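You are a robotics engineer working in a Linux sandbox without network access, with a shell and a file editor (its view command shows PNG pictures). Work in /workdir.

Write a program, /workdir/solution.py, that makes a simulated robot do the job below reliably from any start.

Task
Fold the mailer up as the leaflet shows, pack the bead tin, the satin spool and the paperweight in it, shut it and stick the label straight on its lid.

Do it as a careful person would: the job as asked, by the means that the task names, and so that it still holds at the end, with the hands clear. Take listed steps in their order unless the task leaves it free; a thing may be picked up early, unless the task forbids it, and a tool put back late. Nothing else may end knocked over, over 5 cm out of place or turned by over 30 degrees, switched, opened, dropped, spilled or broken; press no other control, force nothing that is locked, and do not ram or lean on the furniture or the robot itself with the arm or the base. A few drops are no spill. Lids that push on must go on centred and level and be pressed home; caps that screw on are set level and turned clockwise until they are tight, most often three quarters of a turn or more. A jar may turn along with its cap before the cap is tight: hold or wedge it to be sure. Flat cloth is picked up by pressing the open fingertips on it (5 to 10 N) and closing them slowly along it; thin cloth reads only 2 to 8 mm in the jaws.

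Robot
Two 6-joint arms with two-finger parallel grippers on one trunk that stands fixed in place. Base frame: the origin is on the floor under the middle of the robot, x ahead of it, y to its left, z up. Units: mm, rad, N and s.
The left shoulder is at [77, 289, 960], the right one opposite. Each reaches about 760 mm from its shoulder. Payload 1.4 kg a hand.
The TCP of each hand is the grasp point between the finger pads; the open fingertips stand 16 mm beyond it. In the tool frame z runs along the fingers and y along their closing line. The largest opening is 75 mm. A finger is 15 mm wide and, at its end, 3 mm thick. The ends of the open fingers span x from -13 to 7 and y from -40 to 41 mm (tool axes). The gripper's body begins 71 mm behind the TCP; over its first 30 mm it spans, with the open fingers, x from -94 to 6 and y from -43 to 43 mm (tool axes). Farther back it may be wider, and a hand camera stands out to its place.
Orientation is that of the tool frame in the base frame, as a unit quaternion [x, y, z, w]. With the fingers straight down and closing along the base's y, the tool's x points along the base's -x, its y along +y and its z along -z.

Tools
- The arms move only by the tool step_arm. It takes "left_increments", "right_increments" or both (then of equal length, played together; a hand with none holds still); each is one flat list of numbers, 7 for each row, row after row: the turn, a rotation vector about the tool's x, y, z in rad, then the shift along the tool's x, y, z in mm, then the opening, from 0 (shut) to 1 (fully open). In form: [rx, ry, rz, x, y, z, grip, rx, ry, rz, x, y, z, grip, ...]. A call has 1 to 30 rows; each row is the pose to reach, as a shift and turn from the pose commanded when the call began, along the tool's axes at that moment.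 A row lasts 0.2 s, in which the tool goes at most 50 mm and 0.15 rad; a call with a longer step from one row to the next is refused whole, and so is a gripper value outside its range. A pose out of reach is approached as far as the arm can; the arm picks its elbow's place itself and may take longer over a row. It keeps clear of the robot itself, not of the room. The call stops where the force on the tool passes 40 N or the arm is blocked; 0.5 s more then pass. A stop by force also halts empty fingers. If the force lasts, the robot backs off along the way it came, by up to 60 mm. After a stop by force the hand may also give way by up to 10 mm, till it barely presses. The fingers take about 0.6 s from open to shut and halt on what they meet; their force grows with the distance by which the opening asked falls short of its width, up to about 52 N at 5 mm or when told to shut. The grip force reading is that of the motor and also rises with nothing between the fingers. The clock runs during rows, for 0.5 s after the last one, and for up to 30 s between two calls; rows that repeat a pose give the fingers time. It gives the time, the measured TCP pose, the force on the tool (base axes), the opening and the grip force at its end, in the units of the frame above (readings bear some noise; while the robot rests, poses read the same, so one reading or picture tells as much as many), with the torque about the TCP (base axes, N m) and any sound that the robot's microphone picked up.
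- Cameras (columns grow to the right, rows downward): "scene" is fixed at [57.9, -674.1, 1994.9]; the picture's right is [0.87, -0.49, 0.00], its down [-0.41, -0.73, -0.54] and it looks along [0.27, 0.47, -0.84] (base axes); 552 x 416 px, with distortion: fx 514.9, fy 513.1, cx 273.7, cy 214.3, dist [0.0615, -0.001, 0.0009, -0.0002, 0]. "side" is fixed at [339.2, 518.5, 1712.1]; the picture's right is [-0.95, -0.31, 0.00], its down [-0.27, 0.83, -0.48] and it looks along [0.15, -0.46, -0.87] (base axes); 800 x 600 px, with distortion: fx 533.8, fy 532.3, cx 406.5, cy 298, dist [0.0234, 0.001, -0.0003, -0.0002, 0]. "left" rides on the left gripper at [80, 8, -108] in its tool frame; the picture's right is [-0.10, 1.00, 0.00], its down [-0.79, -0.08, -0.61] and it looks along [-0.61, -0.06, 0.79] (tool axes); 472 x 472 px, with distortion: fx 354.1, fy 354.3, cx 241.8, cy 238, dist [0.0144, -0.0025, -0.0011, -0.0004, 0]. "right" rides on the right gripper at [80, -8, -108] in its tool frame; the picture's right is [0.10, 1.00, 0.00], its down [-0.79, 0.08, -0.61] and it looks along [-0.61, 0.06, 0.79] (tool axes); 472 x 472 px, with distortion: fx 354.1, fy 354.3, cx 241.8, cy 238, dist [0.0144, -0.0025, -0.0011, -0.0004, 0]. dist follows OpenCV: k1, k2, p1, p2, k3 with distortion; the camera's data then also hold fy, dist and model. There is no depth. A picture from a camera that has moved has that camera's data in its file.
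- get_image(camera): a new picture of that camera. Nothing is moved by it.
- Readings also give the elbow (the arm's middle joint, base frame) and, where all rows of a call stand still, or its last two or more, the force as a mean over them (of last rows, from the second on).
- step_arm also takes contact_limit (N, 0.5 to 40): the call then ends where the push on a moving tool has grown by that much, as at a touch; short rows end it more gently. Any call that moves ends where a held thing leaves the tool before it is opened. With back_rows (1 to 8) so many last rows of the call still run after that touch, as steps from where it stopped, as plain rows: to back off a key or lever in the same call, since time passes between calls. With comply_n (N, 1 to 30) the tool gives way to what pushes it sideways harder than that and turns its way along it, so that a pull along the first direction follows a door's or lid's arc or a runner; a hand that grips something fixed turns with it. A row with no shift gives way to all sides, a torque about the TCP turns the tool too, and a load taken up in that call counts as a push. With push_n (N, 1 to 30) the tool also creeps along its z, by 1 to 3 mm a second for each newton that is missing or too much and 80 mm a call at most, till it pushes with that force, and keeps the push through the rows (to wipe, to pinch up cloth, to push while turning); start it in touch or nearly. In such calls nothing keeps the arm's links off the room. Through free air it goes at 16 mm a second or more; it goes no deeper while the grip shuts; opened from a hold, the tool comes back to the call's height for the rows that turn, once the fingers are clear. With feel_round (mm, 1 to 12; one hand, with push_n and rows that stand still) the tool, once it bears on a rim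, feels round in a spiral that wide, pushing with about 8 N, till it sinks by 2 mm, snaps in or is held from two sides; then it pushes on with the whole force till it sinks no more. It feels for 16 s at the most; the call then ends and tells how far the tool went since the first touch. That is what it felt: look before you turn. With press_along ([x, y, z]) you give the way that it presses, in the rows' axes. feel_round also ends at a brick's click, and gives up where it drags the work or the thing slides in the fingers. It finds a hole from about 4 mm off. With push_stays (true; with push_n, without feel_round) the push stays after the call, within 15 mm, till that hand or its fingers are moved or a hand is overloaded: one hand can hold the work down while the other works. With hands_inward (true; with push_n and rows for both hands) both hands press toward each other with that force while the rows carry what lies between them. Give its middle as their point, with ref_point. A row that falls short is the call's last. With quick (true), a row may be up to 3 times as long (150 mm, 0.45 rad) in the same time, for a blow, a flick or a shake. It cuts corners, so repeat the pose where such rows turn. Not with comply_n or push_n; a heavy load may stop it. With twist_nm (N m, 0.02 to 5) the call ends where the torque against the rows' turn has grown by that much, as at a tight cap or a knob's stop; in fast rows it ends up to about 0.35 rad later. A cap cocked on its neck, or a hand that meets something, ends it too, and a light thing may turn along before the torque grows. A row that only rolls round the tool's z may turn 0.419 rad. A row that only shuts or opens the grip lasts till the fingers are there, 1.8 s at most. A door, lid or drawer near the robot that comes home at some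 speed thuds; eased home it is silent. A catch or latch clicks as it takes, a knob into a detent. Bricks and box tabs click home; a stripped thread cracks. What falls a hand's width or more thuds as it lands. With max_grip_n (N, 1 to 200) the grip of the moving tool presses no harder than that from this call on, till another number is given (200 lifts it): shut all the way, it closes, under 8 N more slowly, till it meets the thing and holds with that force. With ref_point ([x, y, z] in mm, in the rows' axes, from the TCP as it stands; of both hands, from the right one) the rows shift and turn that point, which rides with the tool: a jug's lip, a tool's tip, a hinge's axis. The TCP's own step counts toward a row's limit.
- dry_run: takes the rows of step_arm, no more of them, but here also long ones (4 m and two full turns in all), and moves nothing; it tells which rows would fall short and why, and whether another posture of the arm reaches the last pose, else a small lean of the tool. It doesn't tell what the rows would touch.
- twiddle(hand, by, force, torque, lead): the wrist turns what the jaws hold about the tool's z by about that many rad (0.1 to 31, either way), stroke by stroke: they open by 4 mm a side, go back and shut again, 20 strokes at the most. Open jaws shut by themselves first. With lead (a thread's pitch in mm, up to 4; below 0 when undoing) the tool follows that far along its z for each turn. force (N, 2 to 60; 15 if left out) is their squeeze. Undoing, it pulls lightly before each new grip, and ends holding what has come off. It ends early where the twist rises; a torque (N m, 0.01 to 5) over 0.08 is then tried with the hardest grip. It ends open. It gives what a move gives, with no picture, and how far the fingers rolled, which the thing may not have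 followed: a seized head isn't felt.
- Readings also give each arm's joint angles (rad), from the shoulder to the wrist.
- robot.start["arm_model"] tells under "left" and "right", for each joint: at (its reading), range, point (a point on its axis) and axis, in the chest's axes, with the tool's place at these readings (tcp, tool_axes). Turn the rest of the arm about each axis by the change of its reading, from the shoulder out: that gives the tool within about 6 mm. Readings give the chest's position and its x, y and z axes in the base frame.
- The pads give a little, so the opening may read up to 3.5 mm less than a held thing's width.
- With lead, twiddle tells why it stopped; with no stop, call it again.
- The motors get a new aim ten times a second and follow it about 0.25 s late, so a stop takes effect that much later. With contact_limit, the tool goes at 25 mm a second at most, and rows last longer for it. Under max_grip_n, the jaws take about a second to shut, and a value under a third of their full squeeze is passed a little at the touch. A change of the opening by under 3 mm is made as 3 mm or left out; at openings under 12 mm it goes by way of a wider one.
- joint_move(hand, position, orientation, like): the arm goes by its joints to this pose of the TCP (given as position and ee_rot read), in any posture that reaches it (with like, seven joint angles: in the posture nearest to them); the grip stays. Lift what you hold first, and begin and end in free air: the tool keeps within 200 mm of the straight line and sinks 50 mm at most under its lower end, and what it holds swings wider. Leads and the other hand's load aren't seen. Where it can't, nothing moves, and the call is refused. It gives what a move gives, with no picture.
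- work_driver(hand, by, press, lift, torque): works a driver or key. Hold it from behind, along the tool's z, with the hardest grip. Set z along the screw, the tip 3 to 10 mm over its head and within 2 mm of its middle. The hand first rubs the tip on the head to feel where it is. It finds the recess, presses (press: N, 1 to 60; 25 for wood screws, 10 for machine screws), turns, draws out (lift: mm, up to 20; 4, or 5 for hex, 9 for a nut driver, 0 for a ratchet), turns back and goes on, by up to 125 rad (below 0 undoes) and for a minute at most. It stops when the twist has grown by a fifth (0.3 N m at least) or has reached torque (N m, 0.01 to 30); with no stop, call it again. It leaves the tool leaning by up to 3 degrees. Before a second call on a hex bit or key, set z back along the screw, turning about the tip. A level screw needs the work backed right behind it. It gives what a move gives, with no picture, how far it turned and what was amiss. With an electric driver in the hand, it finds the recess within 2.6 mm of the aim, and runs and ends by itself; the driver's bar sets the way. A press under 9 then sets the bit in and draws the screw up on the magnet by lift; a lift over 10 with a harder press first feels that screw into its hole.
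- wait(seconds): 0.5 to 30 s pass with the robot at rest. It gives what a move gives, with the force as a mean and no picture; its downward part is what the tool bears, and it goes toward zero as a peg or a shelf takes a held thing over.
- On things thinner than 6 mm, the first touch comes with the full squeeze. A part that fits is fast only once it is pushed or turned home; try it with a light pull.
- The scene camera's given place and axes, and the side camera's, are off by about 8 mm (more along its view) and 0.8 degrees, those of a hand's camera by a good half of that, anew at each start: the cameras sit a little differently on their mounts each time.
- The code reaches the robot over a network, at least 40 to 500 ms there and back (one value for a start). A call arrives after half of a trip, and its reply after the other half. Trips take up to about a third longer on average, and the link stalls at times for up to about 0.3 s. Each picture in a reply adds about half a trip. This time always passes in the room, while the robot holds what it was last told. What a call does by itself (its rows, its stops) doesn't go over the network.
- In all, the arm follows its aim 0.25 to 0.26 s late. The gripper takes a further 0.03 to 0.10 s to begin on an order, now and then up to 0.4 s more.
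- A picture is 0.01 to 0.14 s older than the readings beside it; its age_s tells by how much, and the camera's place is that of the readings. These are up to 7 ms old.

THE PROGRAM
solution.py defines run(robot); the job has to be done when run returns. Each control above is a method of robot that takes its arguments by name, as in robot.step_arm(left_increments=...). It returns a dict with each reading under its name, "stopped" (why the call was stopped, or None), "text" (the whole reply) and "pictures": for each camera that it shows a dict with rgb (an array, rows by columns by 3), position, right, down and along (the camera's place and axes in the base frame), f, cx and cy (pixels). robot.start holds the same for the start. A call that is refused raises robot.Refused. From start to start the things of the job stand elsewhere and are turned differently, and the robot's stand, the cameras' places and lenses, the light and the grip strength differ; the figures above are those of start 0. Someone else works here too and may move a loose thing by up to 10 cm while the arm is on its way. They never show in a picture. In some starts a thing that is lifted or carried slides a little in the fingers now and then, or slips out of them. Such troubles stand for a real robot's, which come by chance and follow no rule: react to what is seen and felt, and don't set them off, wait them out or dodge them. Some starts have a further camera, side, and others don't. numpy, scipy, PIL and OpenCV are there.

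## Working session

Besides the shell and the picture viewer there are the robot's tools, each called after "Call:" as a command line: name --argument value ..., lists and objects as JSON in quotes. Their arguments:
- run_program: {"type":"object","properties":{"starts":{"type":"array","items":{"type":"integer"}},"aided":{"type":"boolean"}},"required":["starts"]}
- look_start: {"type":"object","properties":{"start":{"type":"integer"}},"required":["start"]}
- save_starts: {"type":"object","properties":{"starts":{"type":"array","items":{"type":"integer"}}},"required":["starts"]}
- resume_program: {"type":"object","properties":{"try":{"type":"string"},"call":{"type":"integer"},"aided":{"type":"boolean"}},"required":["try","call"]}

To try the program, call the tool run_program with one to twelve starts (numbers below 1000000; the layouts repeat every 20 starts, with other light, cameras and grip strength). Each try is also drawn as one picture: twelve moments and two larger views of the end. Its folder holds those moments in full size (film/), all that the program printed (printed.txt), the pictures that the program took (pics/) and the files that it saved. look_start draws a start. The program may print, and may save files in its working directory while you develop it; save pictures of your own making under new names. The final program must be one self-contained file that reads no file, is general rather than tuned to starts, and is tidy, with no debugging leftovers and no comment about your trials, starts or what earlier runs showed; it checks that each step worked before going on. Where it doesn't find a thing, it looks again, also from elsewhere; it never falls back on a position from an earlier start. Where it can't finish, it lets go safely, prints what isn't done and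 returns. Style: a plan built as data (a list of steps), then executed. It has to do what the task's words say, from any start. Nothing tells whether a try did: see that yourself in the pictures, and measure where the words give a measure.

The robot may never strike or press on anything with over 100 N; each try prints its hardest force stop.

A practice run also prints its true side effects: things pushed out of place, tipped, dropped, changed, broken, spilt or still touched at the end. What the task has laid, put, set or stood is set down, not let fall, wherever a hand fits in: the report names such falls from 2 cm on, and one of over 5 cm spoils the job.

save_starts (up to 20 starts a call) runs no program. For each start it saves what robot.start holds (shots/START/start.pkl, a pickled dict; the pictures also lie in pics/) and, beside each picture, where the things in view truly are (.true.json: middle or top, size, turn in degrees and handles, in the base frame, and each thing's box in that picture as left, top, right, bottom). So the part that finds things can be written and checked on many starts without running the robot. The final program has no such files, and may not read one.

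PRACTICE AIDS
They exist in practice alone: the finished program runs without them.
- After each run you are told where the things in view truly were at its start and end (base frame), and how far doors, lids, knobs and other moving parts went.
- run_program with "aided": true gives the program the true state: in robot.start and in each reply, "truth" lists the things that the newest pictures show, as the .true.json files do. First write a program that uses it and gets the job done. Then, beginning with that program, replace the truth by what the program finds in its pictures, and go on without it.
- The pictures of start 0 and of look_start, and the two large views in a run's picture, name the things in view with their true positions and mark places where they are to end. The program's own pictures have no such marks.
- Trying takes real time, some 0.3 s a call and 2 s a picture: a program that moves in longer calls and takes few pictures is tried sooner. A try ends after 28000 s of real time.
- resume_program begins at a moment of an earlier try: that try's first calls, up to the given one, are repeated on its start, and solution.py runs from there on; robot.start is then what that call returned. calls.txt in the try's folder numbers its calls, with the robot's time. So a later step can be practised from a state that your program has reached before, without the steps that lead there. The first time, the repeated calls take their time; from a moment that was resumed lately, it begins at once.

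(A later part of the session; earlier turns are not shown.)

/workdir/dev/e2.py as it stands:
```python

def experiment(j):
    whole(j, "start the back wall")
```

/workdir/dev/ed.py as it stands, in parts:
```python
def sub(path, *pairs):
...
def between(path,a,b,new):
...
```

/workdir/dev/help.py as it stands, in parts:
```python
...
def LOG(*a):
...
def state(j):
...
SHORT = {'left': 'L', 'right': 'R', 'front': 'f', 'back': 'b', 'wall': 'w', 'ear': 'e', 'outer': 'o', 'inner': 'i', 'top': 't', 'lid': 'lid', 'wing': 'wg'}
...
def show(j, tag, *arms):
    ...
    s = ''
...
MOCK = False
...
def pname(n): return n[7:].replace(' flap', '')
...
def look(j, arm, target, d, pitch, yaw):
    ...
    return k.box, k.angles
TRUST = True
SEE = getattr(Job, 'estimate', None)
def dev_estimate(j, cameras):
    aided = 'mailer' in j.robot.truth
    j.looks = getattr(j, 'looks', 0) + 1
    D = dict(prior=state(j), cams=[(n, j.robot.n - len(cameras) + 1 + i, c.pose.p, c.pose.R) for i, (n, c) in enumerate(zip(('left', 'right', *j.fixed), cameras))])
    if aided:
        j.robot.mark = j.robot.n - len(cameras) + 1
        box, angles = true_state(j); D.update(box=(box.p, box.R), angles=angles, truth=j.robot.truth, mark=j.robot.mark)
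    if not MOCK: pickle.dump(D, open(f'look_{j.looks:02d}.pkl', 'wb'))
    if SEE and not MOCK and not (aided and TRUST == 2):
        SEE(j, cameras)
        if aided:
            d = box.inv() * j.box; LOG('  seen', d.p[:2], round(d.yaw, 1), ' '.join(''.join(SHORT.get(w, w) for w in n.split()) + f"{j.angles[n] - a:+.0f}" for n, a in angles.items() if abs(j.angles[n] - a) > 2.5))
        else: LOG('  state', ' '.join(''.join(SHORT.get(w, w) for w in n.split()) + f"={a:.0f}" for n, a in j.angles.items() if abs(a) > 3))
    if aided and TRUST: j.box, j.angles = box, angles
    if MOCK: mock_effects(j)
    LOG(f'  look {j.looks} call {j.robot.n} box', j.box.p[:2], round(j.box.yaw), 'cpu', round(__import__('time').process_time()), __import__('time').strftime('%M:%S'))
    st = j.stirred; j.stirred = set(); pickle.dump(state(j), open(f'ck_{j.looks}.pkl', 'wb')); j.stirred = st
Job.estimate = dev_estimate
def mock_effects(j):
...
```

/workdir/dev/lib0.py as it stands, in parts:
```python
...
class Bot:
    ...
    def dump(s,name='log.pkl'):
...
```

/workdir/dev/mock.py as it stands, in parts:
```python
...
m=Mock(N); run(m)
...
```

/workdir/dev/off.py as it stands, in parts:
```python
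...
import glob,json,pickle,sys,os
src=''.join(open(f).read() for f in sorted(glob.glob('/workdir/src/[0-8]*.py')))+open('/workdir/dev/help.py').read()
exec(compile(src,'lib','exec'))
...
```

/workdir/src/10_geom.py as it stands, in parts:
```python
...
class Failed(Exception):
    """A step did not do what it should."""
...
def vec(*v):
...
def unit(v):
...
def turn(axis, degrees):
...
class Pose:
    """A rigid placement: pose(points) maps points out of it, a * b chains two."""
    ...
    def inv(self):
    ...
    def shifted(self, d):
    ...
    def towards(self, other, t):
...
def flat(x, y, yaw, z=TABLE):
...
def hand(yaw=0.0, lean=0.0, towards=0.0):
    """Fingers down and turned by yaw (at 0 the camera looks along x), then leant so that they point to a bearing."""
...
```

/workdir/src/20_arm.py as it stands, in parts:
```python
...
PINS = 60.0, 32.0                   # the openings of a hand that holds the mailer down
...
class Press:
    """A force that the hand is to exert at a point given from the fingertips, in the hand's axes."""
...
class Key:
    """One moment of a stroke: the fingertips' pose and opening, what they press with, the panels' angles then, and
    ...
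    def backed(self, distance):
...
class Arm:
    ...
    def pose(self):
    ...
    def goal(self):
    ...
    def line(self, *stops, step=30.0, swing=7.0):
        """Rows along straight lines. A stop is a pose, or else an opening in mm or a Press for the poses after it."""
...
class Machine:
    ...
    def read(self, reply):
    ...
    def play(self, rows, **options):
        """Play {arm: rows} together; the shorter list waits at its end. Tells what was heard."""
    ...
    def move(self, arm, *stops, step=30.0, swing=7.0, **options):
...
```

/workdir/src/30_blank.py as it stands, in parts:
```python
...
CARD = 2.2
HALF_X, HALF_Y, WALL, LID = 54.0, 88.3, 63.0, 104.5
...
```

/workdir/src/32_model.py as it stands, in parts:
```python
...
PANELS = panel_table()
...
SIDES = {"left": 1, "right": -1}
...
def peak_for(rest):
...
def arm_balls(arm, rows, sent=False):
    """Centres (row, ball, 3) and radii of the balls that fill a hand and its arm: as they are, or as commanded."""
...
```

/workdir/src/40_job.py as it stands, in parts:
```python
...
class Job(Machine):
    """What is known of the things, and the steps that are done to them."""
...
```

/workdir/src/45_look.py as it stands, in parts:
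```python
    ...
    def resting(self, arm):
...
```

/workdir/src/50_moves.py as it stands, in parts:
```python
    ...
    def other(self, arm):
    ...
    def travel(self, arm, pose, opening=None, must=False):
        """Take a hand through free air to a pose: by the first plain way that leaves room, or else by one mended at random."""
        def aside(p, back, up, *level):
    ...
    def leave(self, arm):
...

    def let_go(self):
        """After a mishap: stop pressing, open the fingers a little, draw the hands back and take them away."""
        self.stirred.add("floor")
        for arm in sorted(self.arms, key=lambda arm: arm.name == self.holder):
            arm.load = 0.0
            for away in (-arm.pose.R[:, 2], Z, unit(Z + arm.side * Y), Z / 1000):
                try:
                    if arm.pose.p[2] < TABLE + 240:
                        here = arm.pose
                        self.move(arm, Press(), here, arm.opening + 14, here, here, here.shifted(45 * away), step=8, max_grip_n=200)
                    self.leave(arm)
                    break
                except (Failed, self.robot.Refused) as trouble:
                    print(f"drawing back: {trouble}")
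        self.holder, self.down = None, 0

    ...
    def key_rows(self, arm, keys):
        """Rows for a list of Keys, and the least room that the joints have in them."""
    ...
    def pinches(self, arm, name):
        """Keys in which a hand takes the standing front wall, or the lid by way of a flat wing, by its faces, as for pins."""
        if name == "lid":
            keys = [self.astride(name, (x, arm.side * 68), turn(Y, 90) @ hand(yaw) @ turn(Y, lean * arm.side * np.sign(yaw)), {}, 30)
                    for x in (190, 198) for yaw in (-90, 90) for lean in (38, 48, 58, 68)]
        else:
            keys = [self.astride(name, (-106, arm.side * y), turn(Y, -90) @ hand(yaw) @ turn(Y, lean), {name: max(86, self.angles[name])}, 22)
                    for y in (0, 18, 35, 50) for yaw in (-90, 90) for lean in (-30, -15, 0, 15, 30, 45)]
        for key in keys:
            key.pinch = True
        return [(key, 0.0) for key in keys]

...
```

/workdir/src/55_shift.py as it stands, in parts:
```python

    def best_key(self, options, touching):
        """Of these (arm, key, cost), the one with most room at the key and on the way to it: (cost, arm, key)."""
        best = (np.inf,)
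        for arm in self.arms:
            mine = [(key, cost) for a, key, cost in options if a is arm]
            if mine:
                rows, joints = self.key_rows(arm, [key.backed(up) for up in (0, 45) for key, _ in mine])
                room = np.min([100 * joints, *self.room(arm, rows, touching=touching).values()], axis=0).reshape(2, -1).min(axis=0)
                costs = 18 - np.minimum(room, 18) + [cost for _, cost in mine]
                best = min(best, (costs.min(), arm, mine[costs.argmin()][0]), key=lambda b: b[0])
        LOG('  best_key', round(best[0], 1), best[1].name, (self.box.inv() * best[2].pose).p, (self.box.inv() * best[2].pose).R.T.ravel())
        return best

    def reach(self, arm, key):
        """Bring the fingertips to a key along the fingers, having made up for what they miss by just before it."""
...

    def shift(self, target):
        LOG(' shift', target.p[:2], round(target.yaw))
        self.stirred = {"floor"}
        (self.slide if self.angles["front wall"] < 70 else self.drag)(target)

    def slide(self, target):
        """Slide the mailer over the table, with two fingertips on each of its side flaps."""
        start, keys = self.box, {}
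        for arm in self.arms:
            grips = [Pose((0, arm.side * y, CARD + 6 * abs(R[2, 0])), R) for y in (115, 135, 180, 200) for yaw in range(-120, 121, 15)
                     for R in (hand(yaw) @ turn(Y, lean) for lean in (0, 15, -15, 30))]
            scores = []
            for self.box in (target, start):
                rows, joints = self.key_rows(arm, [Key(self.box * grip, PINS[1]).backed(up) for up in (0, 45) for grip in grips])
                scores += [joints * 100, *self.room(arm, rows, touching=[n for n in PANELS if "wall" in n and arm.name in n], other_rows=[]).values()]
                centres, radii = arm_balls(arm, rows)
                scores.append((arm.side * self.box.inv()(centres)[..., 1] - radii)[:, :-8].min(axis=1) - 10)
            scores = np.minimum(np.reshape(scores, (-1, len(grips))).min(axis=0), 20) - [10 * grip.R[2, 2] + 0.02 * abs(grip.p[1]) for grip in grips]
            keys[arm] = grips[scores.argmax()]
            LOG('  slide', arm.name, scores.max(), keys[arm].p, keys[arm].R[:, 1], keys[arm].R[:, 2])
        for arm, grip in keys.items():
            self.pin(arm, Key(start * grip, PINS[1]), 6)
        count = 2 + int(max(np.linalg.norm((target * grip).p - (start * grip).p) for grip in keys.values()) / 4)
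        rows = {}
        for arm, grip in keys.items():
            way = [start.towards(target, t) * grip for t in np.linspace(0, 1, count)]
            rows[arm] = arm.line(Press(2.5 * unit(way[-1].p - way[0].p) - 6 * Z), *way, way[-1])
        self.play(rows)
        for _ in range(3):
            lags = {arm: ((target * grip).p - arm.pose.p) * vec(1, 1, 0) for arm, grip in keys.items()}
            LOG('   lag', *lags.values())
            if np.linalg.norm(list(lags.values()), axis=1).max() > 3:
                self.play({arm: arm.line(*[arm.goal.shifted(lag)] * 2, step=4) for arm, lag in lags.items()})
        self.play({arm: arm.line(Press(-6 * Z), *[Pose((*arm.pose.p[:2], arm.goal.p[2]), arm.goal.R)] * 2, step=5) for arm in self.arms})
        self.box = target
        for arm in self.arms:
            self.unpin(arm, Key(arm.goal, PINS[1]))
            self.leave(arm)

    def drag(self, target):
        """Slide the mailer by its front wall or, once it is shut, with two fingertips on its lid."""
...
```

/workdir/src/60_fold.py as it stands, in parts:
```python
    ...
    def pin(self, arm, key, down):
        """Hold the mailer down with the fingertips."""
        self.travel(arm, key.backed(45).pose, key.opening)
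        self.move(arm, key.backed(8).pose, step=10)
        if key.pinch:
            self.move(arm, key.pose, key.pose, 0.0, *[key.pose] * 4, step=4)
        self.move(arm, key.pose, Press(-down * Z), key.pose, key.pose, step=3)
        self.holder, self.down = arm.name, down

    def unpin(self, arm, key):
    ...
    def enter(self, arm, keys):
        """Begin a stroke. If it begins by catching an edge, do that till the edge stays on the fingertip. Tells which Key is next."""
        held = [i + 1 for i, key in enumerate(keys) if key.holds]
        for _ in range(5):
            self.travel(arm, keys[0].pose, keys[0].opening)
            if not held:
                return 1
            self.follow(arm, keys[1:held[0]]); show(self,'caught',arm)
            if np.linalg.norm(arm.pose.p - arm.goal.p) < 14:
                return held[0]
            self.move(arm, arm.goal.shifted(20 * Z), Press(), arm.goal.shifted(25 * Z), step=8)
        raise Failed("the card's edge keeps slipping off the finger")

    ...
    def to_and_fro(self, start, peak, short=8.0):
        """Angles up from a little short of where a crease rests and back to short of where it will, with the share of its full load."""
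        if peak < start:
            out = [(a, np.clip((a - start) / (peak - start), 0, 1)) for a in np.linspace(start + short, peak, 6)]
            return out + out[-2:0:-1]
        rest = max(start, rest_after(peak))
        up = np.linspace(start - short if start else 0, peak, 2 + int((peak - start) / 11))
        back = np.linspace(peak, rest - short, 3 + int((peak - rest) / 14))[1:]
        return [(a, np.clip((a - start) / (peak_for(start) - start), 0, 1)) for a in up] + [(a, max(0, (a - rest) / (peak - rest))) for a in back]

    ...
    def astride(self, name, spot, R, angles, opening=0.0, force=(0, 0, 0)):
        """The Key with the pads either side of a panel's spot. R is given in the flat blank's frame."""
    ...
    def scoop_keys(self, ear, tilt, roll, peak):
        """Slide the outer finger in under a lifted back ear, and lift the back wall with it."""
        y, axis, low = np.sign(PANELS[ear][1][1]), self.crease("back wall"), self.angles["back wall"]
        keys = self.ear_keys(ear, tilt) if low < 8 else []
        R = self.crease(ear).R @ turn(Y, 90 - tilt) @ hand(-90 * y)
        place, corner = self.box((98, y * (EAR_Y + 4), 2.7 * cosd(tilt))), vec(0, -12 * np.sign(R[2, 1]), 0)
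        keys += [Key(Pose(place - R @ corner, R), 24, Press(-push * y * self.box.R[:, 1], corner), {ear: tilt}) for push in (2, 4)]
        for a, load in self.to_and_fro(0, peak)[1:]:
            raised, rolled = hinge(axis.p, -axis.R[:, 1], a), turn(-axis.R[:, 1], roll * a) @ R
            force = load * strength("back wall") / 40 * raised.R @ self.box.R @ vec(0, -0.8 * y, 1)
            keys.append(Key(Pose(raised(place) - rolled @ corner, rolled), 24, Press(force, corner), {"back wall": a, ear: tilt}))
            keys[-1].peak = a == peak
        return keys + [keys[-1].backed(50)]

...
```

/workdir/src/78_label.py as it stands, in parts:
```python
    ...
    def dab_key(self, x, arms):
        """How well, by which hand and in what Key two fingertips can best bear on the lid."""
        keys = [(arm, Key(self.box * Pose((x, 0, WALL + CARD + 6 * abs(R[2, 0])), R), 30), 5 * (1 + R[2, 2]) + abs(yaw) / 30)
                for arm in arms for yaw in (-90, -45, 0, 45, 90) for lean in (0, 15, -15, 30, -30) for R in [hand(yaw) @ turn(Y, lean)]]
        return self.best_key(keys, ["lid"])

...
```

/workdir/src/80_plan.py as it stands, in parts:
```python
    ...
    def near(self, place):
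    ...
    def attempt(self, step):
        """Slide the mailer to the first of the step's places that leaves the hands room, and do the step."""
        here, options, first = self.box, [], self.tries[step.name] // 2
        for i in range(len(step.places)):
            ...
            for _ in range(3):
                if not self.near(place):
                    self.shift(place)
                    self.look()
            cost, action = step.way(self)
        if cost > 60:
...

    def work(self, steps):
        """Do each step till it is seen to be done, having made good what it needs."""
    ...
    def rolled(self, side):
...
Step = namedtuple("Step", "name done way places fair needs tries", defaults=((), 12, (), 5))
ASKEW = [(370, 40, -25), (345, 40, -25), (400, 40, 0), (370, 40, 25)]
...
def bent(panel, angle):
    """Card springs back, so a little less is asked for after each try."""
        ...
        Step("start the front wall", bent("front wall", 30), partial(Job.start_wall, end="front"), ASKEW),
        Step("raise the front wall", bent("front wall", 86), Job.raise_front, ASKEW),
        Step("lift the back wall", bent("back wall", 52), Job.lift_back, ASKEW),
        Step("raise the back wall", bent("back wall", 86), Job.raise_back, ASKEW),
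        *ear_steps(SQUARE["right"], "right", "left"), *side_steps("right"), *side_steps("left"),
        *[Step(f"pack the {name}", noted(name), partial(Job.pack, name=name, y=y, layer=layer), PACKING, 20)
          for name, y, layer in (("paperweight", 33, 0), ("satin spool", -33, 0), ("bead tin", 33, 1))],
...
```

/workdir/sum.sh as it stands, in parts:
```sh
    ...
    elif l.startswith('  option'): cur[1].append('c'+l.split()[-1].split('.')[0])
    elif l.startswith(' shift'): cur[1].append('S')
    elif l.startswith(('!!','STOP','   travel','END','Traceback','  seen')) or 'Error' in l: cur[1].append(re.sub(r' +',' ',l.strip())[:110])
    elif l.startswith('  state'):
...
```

```bash
cd /workdir; cat dev/mock.py dev/ed.py dev/ev.py dev/lk.py
```

```text
# dry check of solution.py against a kinematic stand-in: python3 dev/mock.py [start]
import sys,pickle,os,shutil
MD=os.environ.get('MD','/tmp/mock'); os.makedirs(MD,exist_ok=True); os.chdir(MD)
for f in os.listdir('.'): os.remove(f)
exec(compile(open('/workdir/solution.py').read(),'solution.py','exec'))
class Mock:
    class Refused(Exception): pass
    def __init__(s,n):
        s.start=pickle.load(open(f'/workdir/shots/{n%20}/start.pkl','rb')); s.t=0
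        s.arms=[Arm(s.start,k) for k in ('left','right')]
        if RESUME:
            j=Job.__new__(Job); load_state(j,pickle.loads(zlib.decompress(base64.b64decode(RESUME)))); s.arms=j.arms
        s.start.update(s.reply(),pictures=s.start['pictures'])
    def reply(s):
        r=dict(t=s.t,stopped=None,text='',pictures={})
        for a in s.arms:
            q=np.zeros(7); q[a.joints]=a.q; p,R,_,_=a.chain(a.q)
            r.update({a.name+'_position':p,a.name+'_ee_rot':Rotation.from_matrix(R).as_quat(),a.name+'_joint angles':q,a.name+'_opening':a.grip*75,a.name+'_contact_force':[0,0,0],a.name+'_finger_force':0})
        return r
    def step_arm(s,**k):
        for a in s.arms:
            rows=k.get(a.name+'_increments')
            if rows is None: continue
            base=a.sent; rows=np.reshape(rows,(-1,7))
            for r in rows:
                T=base*Pose(r[3:6],exp_rot(r[:3]))
                def f(q):
                    p,R,_,_=a.chain(q); return np.r_[(p-T.p)/200,log_rot(R@T.R.T)]
                q0=a.qc if hasattr(a,'qc') else a.q
                a.qc=least_squares(f,q0).x; a.drift=np.clip(a.drift+(a.qc-q0)/.004,-1,1)
            a.q=a.qc-a.drift*STICTION; a.sent=T; a.grip=rows[-1,6]
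        s.t+=.2*max(len(v)/7 for n,v in k.items() if n.endswith("increments"))+.5
        return s.reply()
    def wait(s,seconds): s.t+=seconds; return s.reply()
    def get_image(s,camera): return dict(text='',pictures={camera:s.start['pictures'][camera]})
MOCK=True
Arm.pose=property(lambda a:a.goal)
import json,glob
N=int(sys.argv[1]) if len(sys.argv)>1 else 14
T={}
for f in glob.glob(f'/workdir/shots/{N%20}/pics/*.true.json'):
    for t in json.load(open(f))['things']: T[t['name']]=t
def mock_set_up(j):
    def f():
        m=T['mailer']; j.box=flat(*m['centre'][:2],m['yaw']+90); fe,b=LAYOUTS[N%20]
        j.edge=flat(j.box.p[0]-165,0,0); foot=flat(j.box(FLAT_EDGES[0])[:,0].max()+25,j.box.p[1],0)
        j.things={'leaflet':Slab(foot * Pose(R=turn(Y, -66)), [(-20, 260), (340, 260), (340, -260), (-20, -260)], -100, 4),'board':block(flat(*b),133,63,10),'feeder':block(flat(*fe),62,62,76)}
        for n in ITEMS: j.note_item(n,flat(*T[n]['centre'][:2],T[n]['yaw']))
        j.items['label']=flat(*fe,815)*Pose((-39,0,0)); j.done.add('set up')
    return 0,f
PLAN[0]=PLAN[0]._replace(way=mock_set_up)
Job.view=lambda j,n:Camera(j.robot.start['pictures'][n])
Job.find_items=Job.find_feeder=lambda j,c:None
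Job.see_item=lambda j,n,near:near
_reply=Mock.reply
def reply(s):
    r=_reply(s)
    if s.arms[1].grip==0: r['right_opening']=48
    return r
Mock.reply=reply
import time; t0=time.time()
m=Mock(N); run(m)
L=open('log.txt').read() if os.path.exists('log.txt') else ''
print('mock',N,'t',round(m.t),'cpu',round(time.time()-t0), L[L.find('Traceback'):][-900:] if 'Traceback' in L or 'Error' in L or 'Failed' in L else 'ok')
def sub(path, *pairs):
    s=open(path).read()
    if isinstance(pairs[0],str): pairs=list(zip(pairs[::2],pairs[1::2]))
    for a,b in pairs:
        assert s.count(a)==1,(path,a,s.count(a))
        s=s.replace(a,b)
    open(path,'w').write(s)
def between(path,a,b,new):
    s=open(path).read(); i=s.index(a); k=s.index(b,i) if b else len(s); open(path,'w').write(s[:i]+new+s[k:])
# ev.py run [look...] : estimate against truth
exec(open('/workdir/dev/lk.py').read())
import time
def nm(n): return ''.join(SHORT.get(w, w) for w in n.split())
def evaluate(run,no,show=False):
    j,cams,D=load_look(run,no); prior=dict(j.angles); pb=j.box; t0=time.time()
    SEE(j,cams); box=Pose(*D['box']); d=box.inv()*j.box
    T={pname(n):t for n,t in D['truth'].items() if 'now' in t}
    A=dict(j.angles); out=[]
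    for s in SIDES:
        a,b=s+' wall top',s+' inner wall'
        if a in T and b in T: T[b]=dict(now=T[a]['now']+T[b]['now'],seen=min(T[a]['seen'],T[b]['seen'])); A[b]+=A[a]; prior[b]+=prior[a]
        T.pop(a,0)
    for n,t in T.items():
        e=A[n]-t['now']; fresh=t['seen']>=D['mark']
        if abs(e)>(2.5 if n in('front wall','back wall') else 4) and fresh or abs(e)>10: out.append(f"{nm(n)}{'' if fresh else '?'} {t['now']:.0f}>{A[n]:.0f}(p{prior[n]:.0f})")
    print(run[2:].replace('_start','.'),no,f"{d.p[0]:.1f} {d.p[1]:.1f} {d.yaw:.1f} t{D['truth']['mailer']['tilt']} {time.time()-t0:.0f}s",*out,flush=True)
    if show:
        ims=[draw(c,j.box,j.angles,at=box) for c in cams]; return np.hstack(ims+[ims[0]*0]*(4-len(ims)))
if __name__=='__main__':
    run=sys.argv[1]; nos=[int(a) for a in sys.argv[2:]]
    if nos: cv2.imwrite('/tmp/a.png',np.vstack([evaluate(run,n,True) for n in nos]))
    else:
        for f in sorted(glob.glob(rundir(run)+'/look_*.pkl')): evaluate(run,int(f[-6:-4]))
# look data: load(run,no) -> job with prior, cameras, truth
exec(open('/workdir/dev/off.py').read())
def load_look(run,no):
    d=rundir(run); D=pickle.load(open(f'{d}/look_{no:02d}.pkl','rb'))
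    j=Job.__new__(Job); load_state(j,D['prior']); cams=[]
    calls=[int(l.split()[0]) for l in open(d+'/calls.txt') if 'get_image' in l]
    files=sorted((f for f in glob.glob(d+'/pics/*.png') if not os.path.basename(f).startswith('000_')),key=lambda f:int(os.path.basename(f).split('_')[0]))
    files=dict(zip(calls[::-1],files[::-1]))
    for name,n,p,R in D['cams']:
        assert name in files[n],(name,files[n]); c=pic(files[n]); c.pose=Pose(p,R); hide_robot(c,j.arms); c.name=name
        if j.woods.get(name) is None: c.free[:]=0
        else: c.balance(j.woods[name])
        cams.append(c)
    return j,cams,D
def crop(c,box,r=260,size=400):
    at=box((20,0,60)); u,v=c.project(at); k=size/2/(c.focal[0]*r/np.linalg.norm(c.pose.p-at))
    return np.array([[k,0,size/2-k*u],[0,k,size/2-k*v]])
def draw(c,box,angles=None,size=400,r=260,col=(0,255,0),im=None,at=None):
    M=crop(c,at or box,r,size)
    if im is None: im=cv2.warpAffine(c.rgb,M,(size,size),flags=cv2.INTER_CUBIC)[...,::-1].copy()
    if angles:
        for n,P in panel_poses(box,angles).items():
            o=np.array(PANELS[n][3]); uv=c.project(P(np.c_[o,np.full(len(o),1.1)]))@M[:,:2].T+M[:,2]
            cv2.polylines(im,[np.int32(uv*16)],True,col,1,cv2.LINE_AA,4)
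    return im
```

```bash
cd /workdir; cat > /tmp/p.py <<'E'
exec(open('dev/ed.py').read())
sub('src/50_moves.py',
'{name: max(86, self.angles[name])}, 22)', '{name: upright}, 22)',
'''        else:
            keys = [self.astride(name, (-106''','''        else:
            upright = np.clip(86, self.angles[name], self.angles[name] + 4)
            keys = [self.astride(name, (-106''',
'''    def let_go(self):''','''    def make_way(self, arm):
        """Take the other hand aside, unless it is at work."""
        if self.resting(self.other(arm)):
            self.play({self.other(arm): self.aside(self.other(arm), 470)})

    def let_go(self):''')
sub('src/55_shift.py',
'''    def best_key(self, options, touching):''','''    def best_key(self, options, touching, other_rows=[]):''',
'''*self.room(arm, rows, touching=touching).values()], axis=0).reshape(2, -1).min(axis=0)
                costs''','''*self.room(arm, rows, None, touching, other_rows).values()], axis=0).reshape(2, -1).min(axis=0)
                costs''',
'''        self.travel(arm, key.backed(45).pose, key.opening)
        self.move(arm, key.backed(10)''','''        self.make_way(arm)
        self.travel(arm, key.backed(45).pose, key.opening)
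        self.move(arm, key.backed(10)''')
between('src/55_shift.py','    def shift(self, target):',None,'''    def shift(self, target):
        """Slide the mailer to a place, in the way that leaves more room. A way that has failed counts as tighter."""
        ways = [self.slide] * all(abs(self.angles[side + " outer wall"]) + abs(self.rolled(side)) < 20 for side in SIDES)
        ways += [self.drag] * (self.angles["front wall"] > 60)
        cost, action, way = min([(cost + 8 * self.tries[way.__name__], action, way) for way in ways for cost, action in [way(target)]],
                                key=lambda option: option[0], default=(np.inf, None, None))
        LOG(' shift', target.p[:2], round(target.yaw), way and way.__name__, round(cost))
        if cost > 40:
            raise Failed("the hands cannot slide the mailer")
        self.stirred = {"floor"}
        self.tries[way.__name__] += 1
        action()
        self.box = target
        self.look()
        if self.near(target):
            self.tries[way.__name__] = 0

    def slide(self, target):
        """Slide the mailer over the table, with two fingertips on each of its side flaps."""
        def go():
            for arm, grip in keys.items():
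                self.pin(arm, Key(start * grip, PINS[1]), 6)
            count = 2 + int(max(np.linalg.norm((target * grip).p - (start * grip).p) for grip in keys.values()) / 4)
            ways = {arm: [start.towards(target, t) * grip for t in np.linspace(0, 1, count)] for arm, grip in keys.items()}
            self.play({arm: arm.line(Press(2.5 * unit(way[-1].p - way[0].p) - 6 * Z), *way, way[-1]) for arm, way in ways.items()})
            for _ in range(3):
                lags = {arm: ((target * grip).p - arm.pose.p) * vec(1, 1, 0) for arm, grip in keys.items()}
                if np.linalg.norm(list(lags.values()), axis=1).max() > 3:
                    self.play({arm: arm.line(*[arm.goal.shifted(lag)] * 2, step=4) for arm, lag in lags.items()})
            self.play({arm: arm.line(Press(-6 * Z), *[Pose((*arm.pose.p[:2], arm.goal.p[2]), arm.goal.R)] * 2, step=5) for arm in self.arms})
            self.box = target
            for arm in self.arms:
                self.unpin(arm, Key(arm.goal, PINS[1]))
                self.leave(arm)

        start, keys, cost = self.box, {}, 0
        for arm in self.arms:
            grips = [Pose((0, arm.side * y, CARD + 6 * abs(R[2, 0])), R) for y in (115, 135, 180, 200) for yaw in range(-120, 121, 15)
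                     for R in (hand(yaw) @ turn(Y, lean) for lean in (0, 15, -15, 30))]
            rooms = []
            for self.box in (target, start):
                rows, joints = self.key_rows(arm, [Key(self.box * grip, PINS[1]).backed(up) for up in (0, 45) for grip in grips])
                rooms += [joints * 100, *self.room(arm, rows, touching=[n for n in PANELS if "wall" in n and arm.name in n], other_rows=[]).values()]
                centres, radii = arm_balls(arm, rows)
                rooms.append((arm.side * self.box.inv()(centres)[..., 1] - radii)[:, :-8].min(axis=1) - 10)
            room = np.minimum(np.reshape(rooms, (-1, len(grips))).min(axis=0), 20)
            best = np.argmax(room - [10 * grip.R[2, 2] + 0.02 * abs(grip.p[1]) for grip in grips])
            keys[arm], cost = grips[best], max(cost, 18 - room[best])
        return cost, go

    def drag(self, target):
        """Slide the mailer by its front wall or, once it is shut, with two fingertips on its lid."""
        def go():
            at = self.reach(arm, key).pose
            end = target * start.inv() * at
            self.move(arm, Press(-5 * Z) if shut else 0.0, *[at] * 5); show(self, 'pinched', arm)
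            self.move(arm, end, end, end, step=6, swing=2); show(self, 'dragged', arm)
            self.box = target
            end = Pose((*arm.pose.p[:2], end.p[2]), end.R)
            self.move(arm, Press(), key.opening, *[end] * 3, end.shifted(-45 * end.R[:, 2]), step=10)
            self.leave(arm)

        start, shut, options = self.box, self.angles["lid"] > 75, []
        touching = ["lid" if shut else "front wall"]
        for arm in self.arms:
            on_lid = [Key(start * Pose((0, 0, WALL + 6 * abs(R[2, 0])), R), PINS[0]) for yaw in range(-90, 91, 30) for R in (hand(yaw), hand(yaw) @ turn(Y, -15))]
            keys, self.box = on_lid if shut else [key for key, _ in self.pinches(arm, "front wall")], target
            rows, joints = self.key_rows(arm, [Key(target * start.inv() * key.pose, key.opening) for key in keys])
            later, self.box = np.min([100 * joints, *self.room(arm, rows, None, touching, []).values()], axis=0), start
            options += [(arm, key, 10 * (1 + key.pose.R[2, 2]) + 2 * max(0, 10 - room)) for key, room in zip(keys, later)]
        cost, arm, key = self.best_key(options, touching)
        return cost, go
''')
sub('src/60_fold.py','np.clip((a - start) / (peak_for(start) - start), 0, 1)','np.clip((a - start) / max(10, peak_for(start) - start), 0, 1)',
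'np.linspace(start - short if start else 0, peak','np.linspace(start - short, peak',
'self.to_and_fro(0, peak)[1:]:\n            raised','self.to_and_fro(0, peak, 0)[1:]:\n            raised')
sub('src/75_lid.py','''            self.travel(arm, keys[0].pose''','''            self.make_way(arm)
            self.travel(arm, keys[0].pose''')
sub('src/78_label.py','return self.best_key(keys, ["lid"])','return self.best_key(keys, ["lid"], None if len(arms) == 1 else [])')
sub('src/80_plan.py','''                if not self.near(place):
                    self.shift(place)
                    self.look()
''','''                if not self.near(place):
                    self.shift(place)
''',
'''        Step("raise the front wall", bent("front wall", 86), Job.raise_front, ASKEW),
''','',
'''        Step("raise the back wall", bent("back wall", 86), Job.raise_back, ASKEW),
''','''        Step("raise the back wall", bent("back wall", 86), Job.raise_back, ASKEW),
        Step("raise the front wall", bent("front wall", 86), Job.raise_front, ASKEW),
''')
sub('dev/help.py','TRUST = True','TRUST = False')
E
python3 /tmp/p.py; grep -n "to_and_fro" src/*.py
```

```text
src/60_fold.py:99:        angles = self.to_and_fro(start, peak, max(7, np.degrees(10 / radius)))
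src/60_fold.py:194:    def to_and_fro(self, start, peak, short=8.0):
src/60_fold.py:244:        for a, load in self.to_and_fro(0, peak, 0)[1:]:
src/60_fold.py:262:        for a, load in self.to_and_fro(low, peak, -4)[1:]:
```

```bash
cd /workdir; cat > /tmp/p.py <<'E'
exec(open('dev/ed.py').read())
sub('src/60_fold.py','np.linspace(start - short, peak','np.linspace(start - short if start else 0, peak','self.to_and_fro(0, peak, 0)[1:]','self.to_and_fro(0, peak)[1:]')
between('dev/help.py','def dev_estimate(j, cameras):','Job.estimate = dev_estimate','''def nm(n): return ''.join(SHORT.get(w, w) for w in n.split())
def dev_estimate(j, cameras):
    aided = 'mailer' in j.robot.truth
    j.looks = getattr(j, 'looks', 0) + 1
    D = dict(prior=state(j), cams=[(n, j.robot.n - len(cameras) + 1 + i, c.pose.p, c.pose.R) for i, (n, c) in enumerate(zip(('left', 'right', *j.fixed), cameras))])
    if aided:
        mark = j.robot.n - len(cameras) + 1; m = j.robot.truth['mailer']; box = j.off * flat(*m['centre'][:2], m['yaw'] + 90)
        T = {pname(n): t['now'] for n, t in j.robot.truth.items() if 'now' in t and t['seen'] >= mark}
        D.update(box=(box.p, box.R), angles={**j.angles, **T}, truth=j.robot.truth, mark=mark)
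    if not MOCK:
        pickle.dump(D, open(f'look_{j.looks:02d}.pkl', 'wb')); SEE(j, cameras)
    else: mock_effects(j)
    LOG('  state', ' '.join(f"{nm(n)}={a:.0f}" for n, a in j.angles.items() if abs(a) > 3))
    if aided:
        d = box.inv() * j.box; odd = [f"{nm(n)}!{a:.0f}" for n, a in T.items() if abs(j.angles[n] - a) > (3.5 if n in ('front wall', 'back wall') else 7) and not ('top' in n or 'inner' in n)]
        for s in SIDES:
            a, b = T.get(s + ' wall top'), T.get(s + ' inner wall')
            if a is not None and b is not None and (abs(a + b - j.rolled(s)) > 12 or a + b > 150 and a < 78): odd.append(f"{nm(s)}roll!{a:.0f}+{b:.0f}")
        if np.linalg.norm(d.p[:2]) > 4 or abs(d.yaw) > 2: odd.append(f"box!{d.p[0]:.0f},{d.p[1]:.0f},{d.yaw:.0f}")
        if m['tilt'] > 3: odd.append(f"tilt{m['tilt']}")
        if odd: LOG('  seen', *odd)
    LOG(f'  look {j.looks} call {j.robot.n} box', j.box.p[:2], round(j.box.yaw), 'cpu', round(__import__('time').process_time()), __import__('time').strftime('%M:%S'))
    st = j.stirred; j.stirred = set(); pickle.dump(state(j), open(f'ck_{j.looks}.pkl', 'wb')); j.stirred = st
''')
sub('sum.sh',"elif l.startswith(' shift'): cur[1].append('S')","elif l.startswith(' shift'): cur[1].append(l.split()[-2][:2].upper())\n    elif 'heard' in l: cur[1].append('<'+l.split('heard:')[1].split(\"'\")[0].strip()[:30]+'>')",
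"re.sub(r' +',' ',l.strip())[:110]","re.sub(r' +',' ',l.strip()).replace('seen ','')[:110]")
E
python3 /tmp/p.py; echo '
def experiment(j):
    whole(j, "roll the right side")' > dev/e2.py; ./build.sh dev/e2.py; time python3 dev/mock.py 3; ./sum.sh /tmp/mock
```

```text
END 10 tries 563.1
mock 3 t 563 cpu 55 ok
== /tmp/mock
start back wall@3 c6 SL > bw=38; start front wall@39 c5 > fw=52; lift back wall@63 c1 > bw=64; raise back wall@79 c1 > bw=90; raise front wall@96 c3 > fw=90; right back ear@114 c10 SL > Rbe=86; left back ear@145 c15 > Lbe=86; right front ear@163 c6 > Rfe=86; left front ear@181 c4 END cpu 66 > Lfe=86
real	0m56.062s
user	1m1.153s
sys	0m5.279s
```

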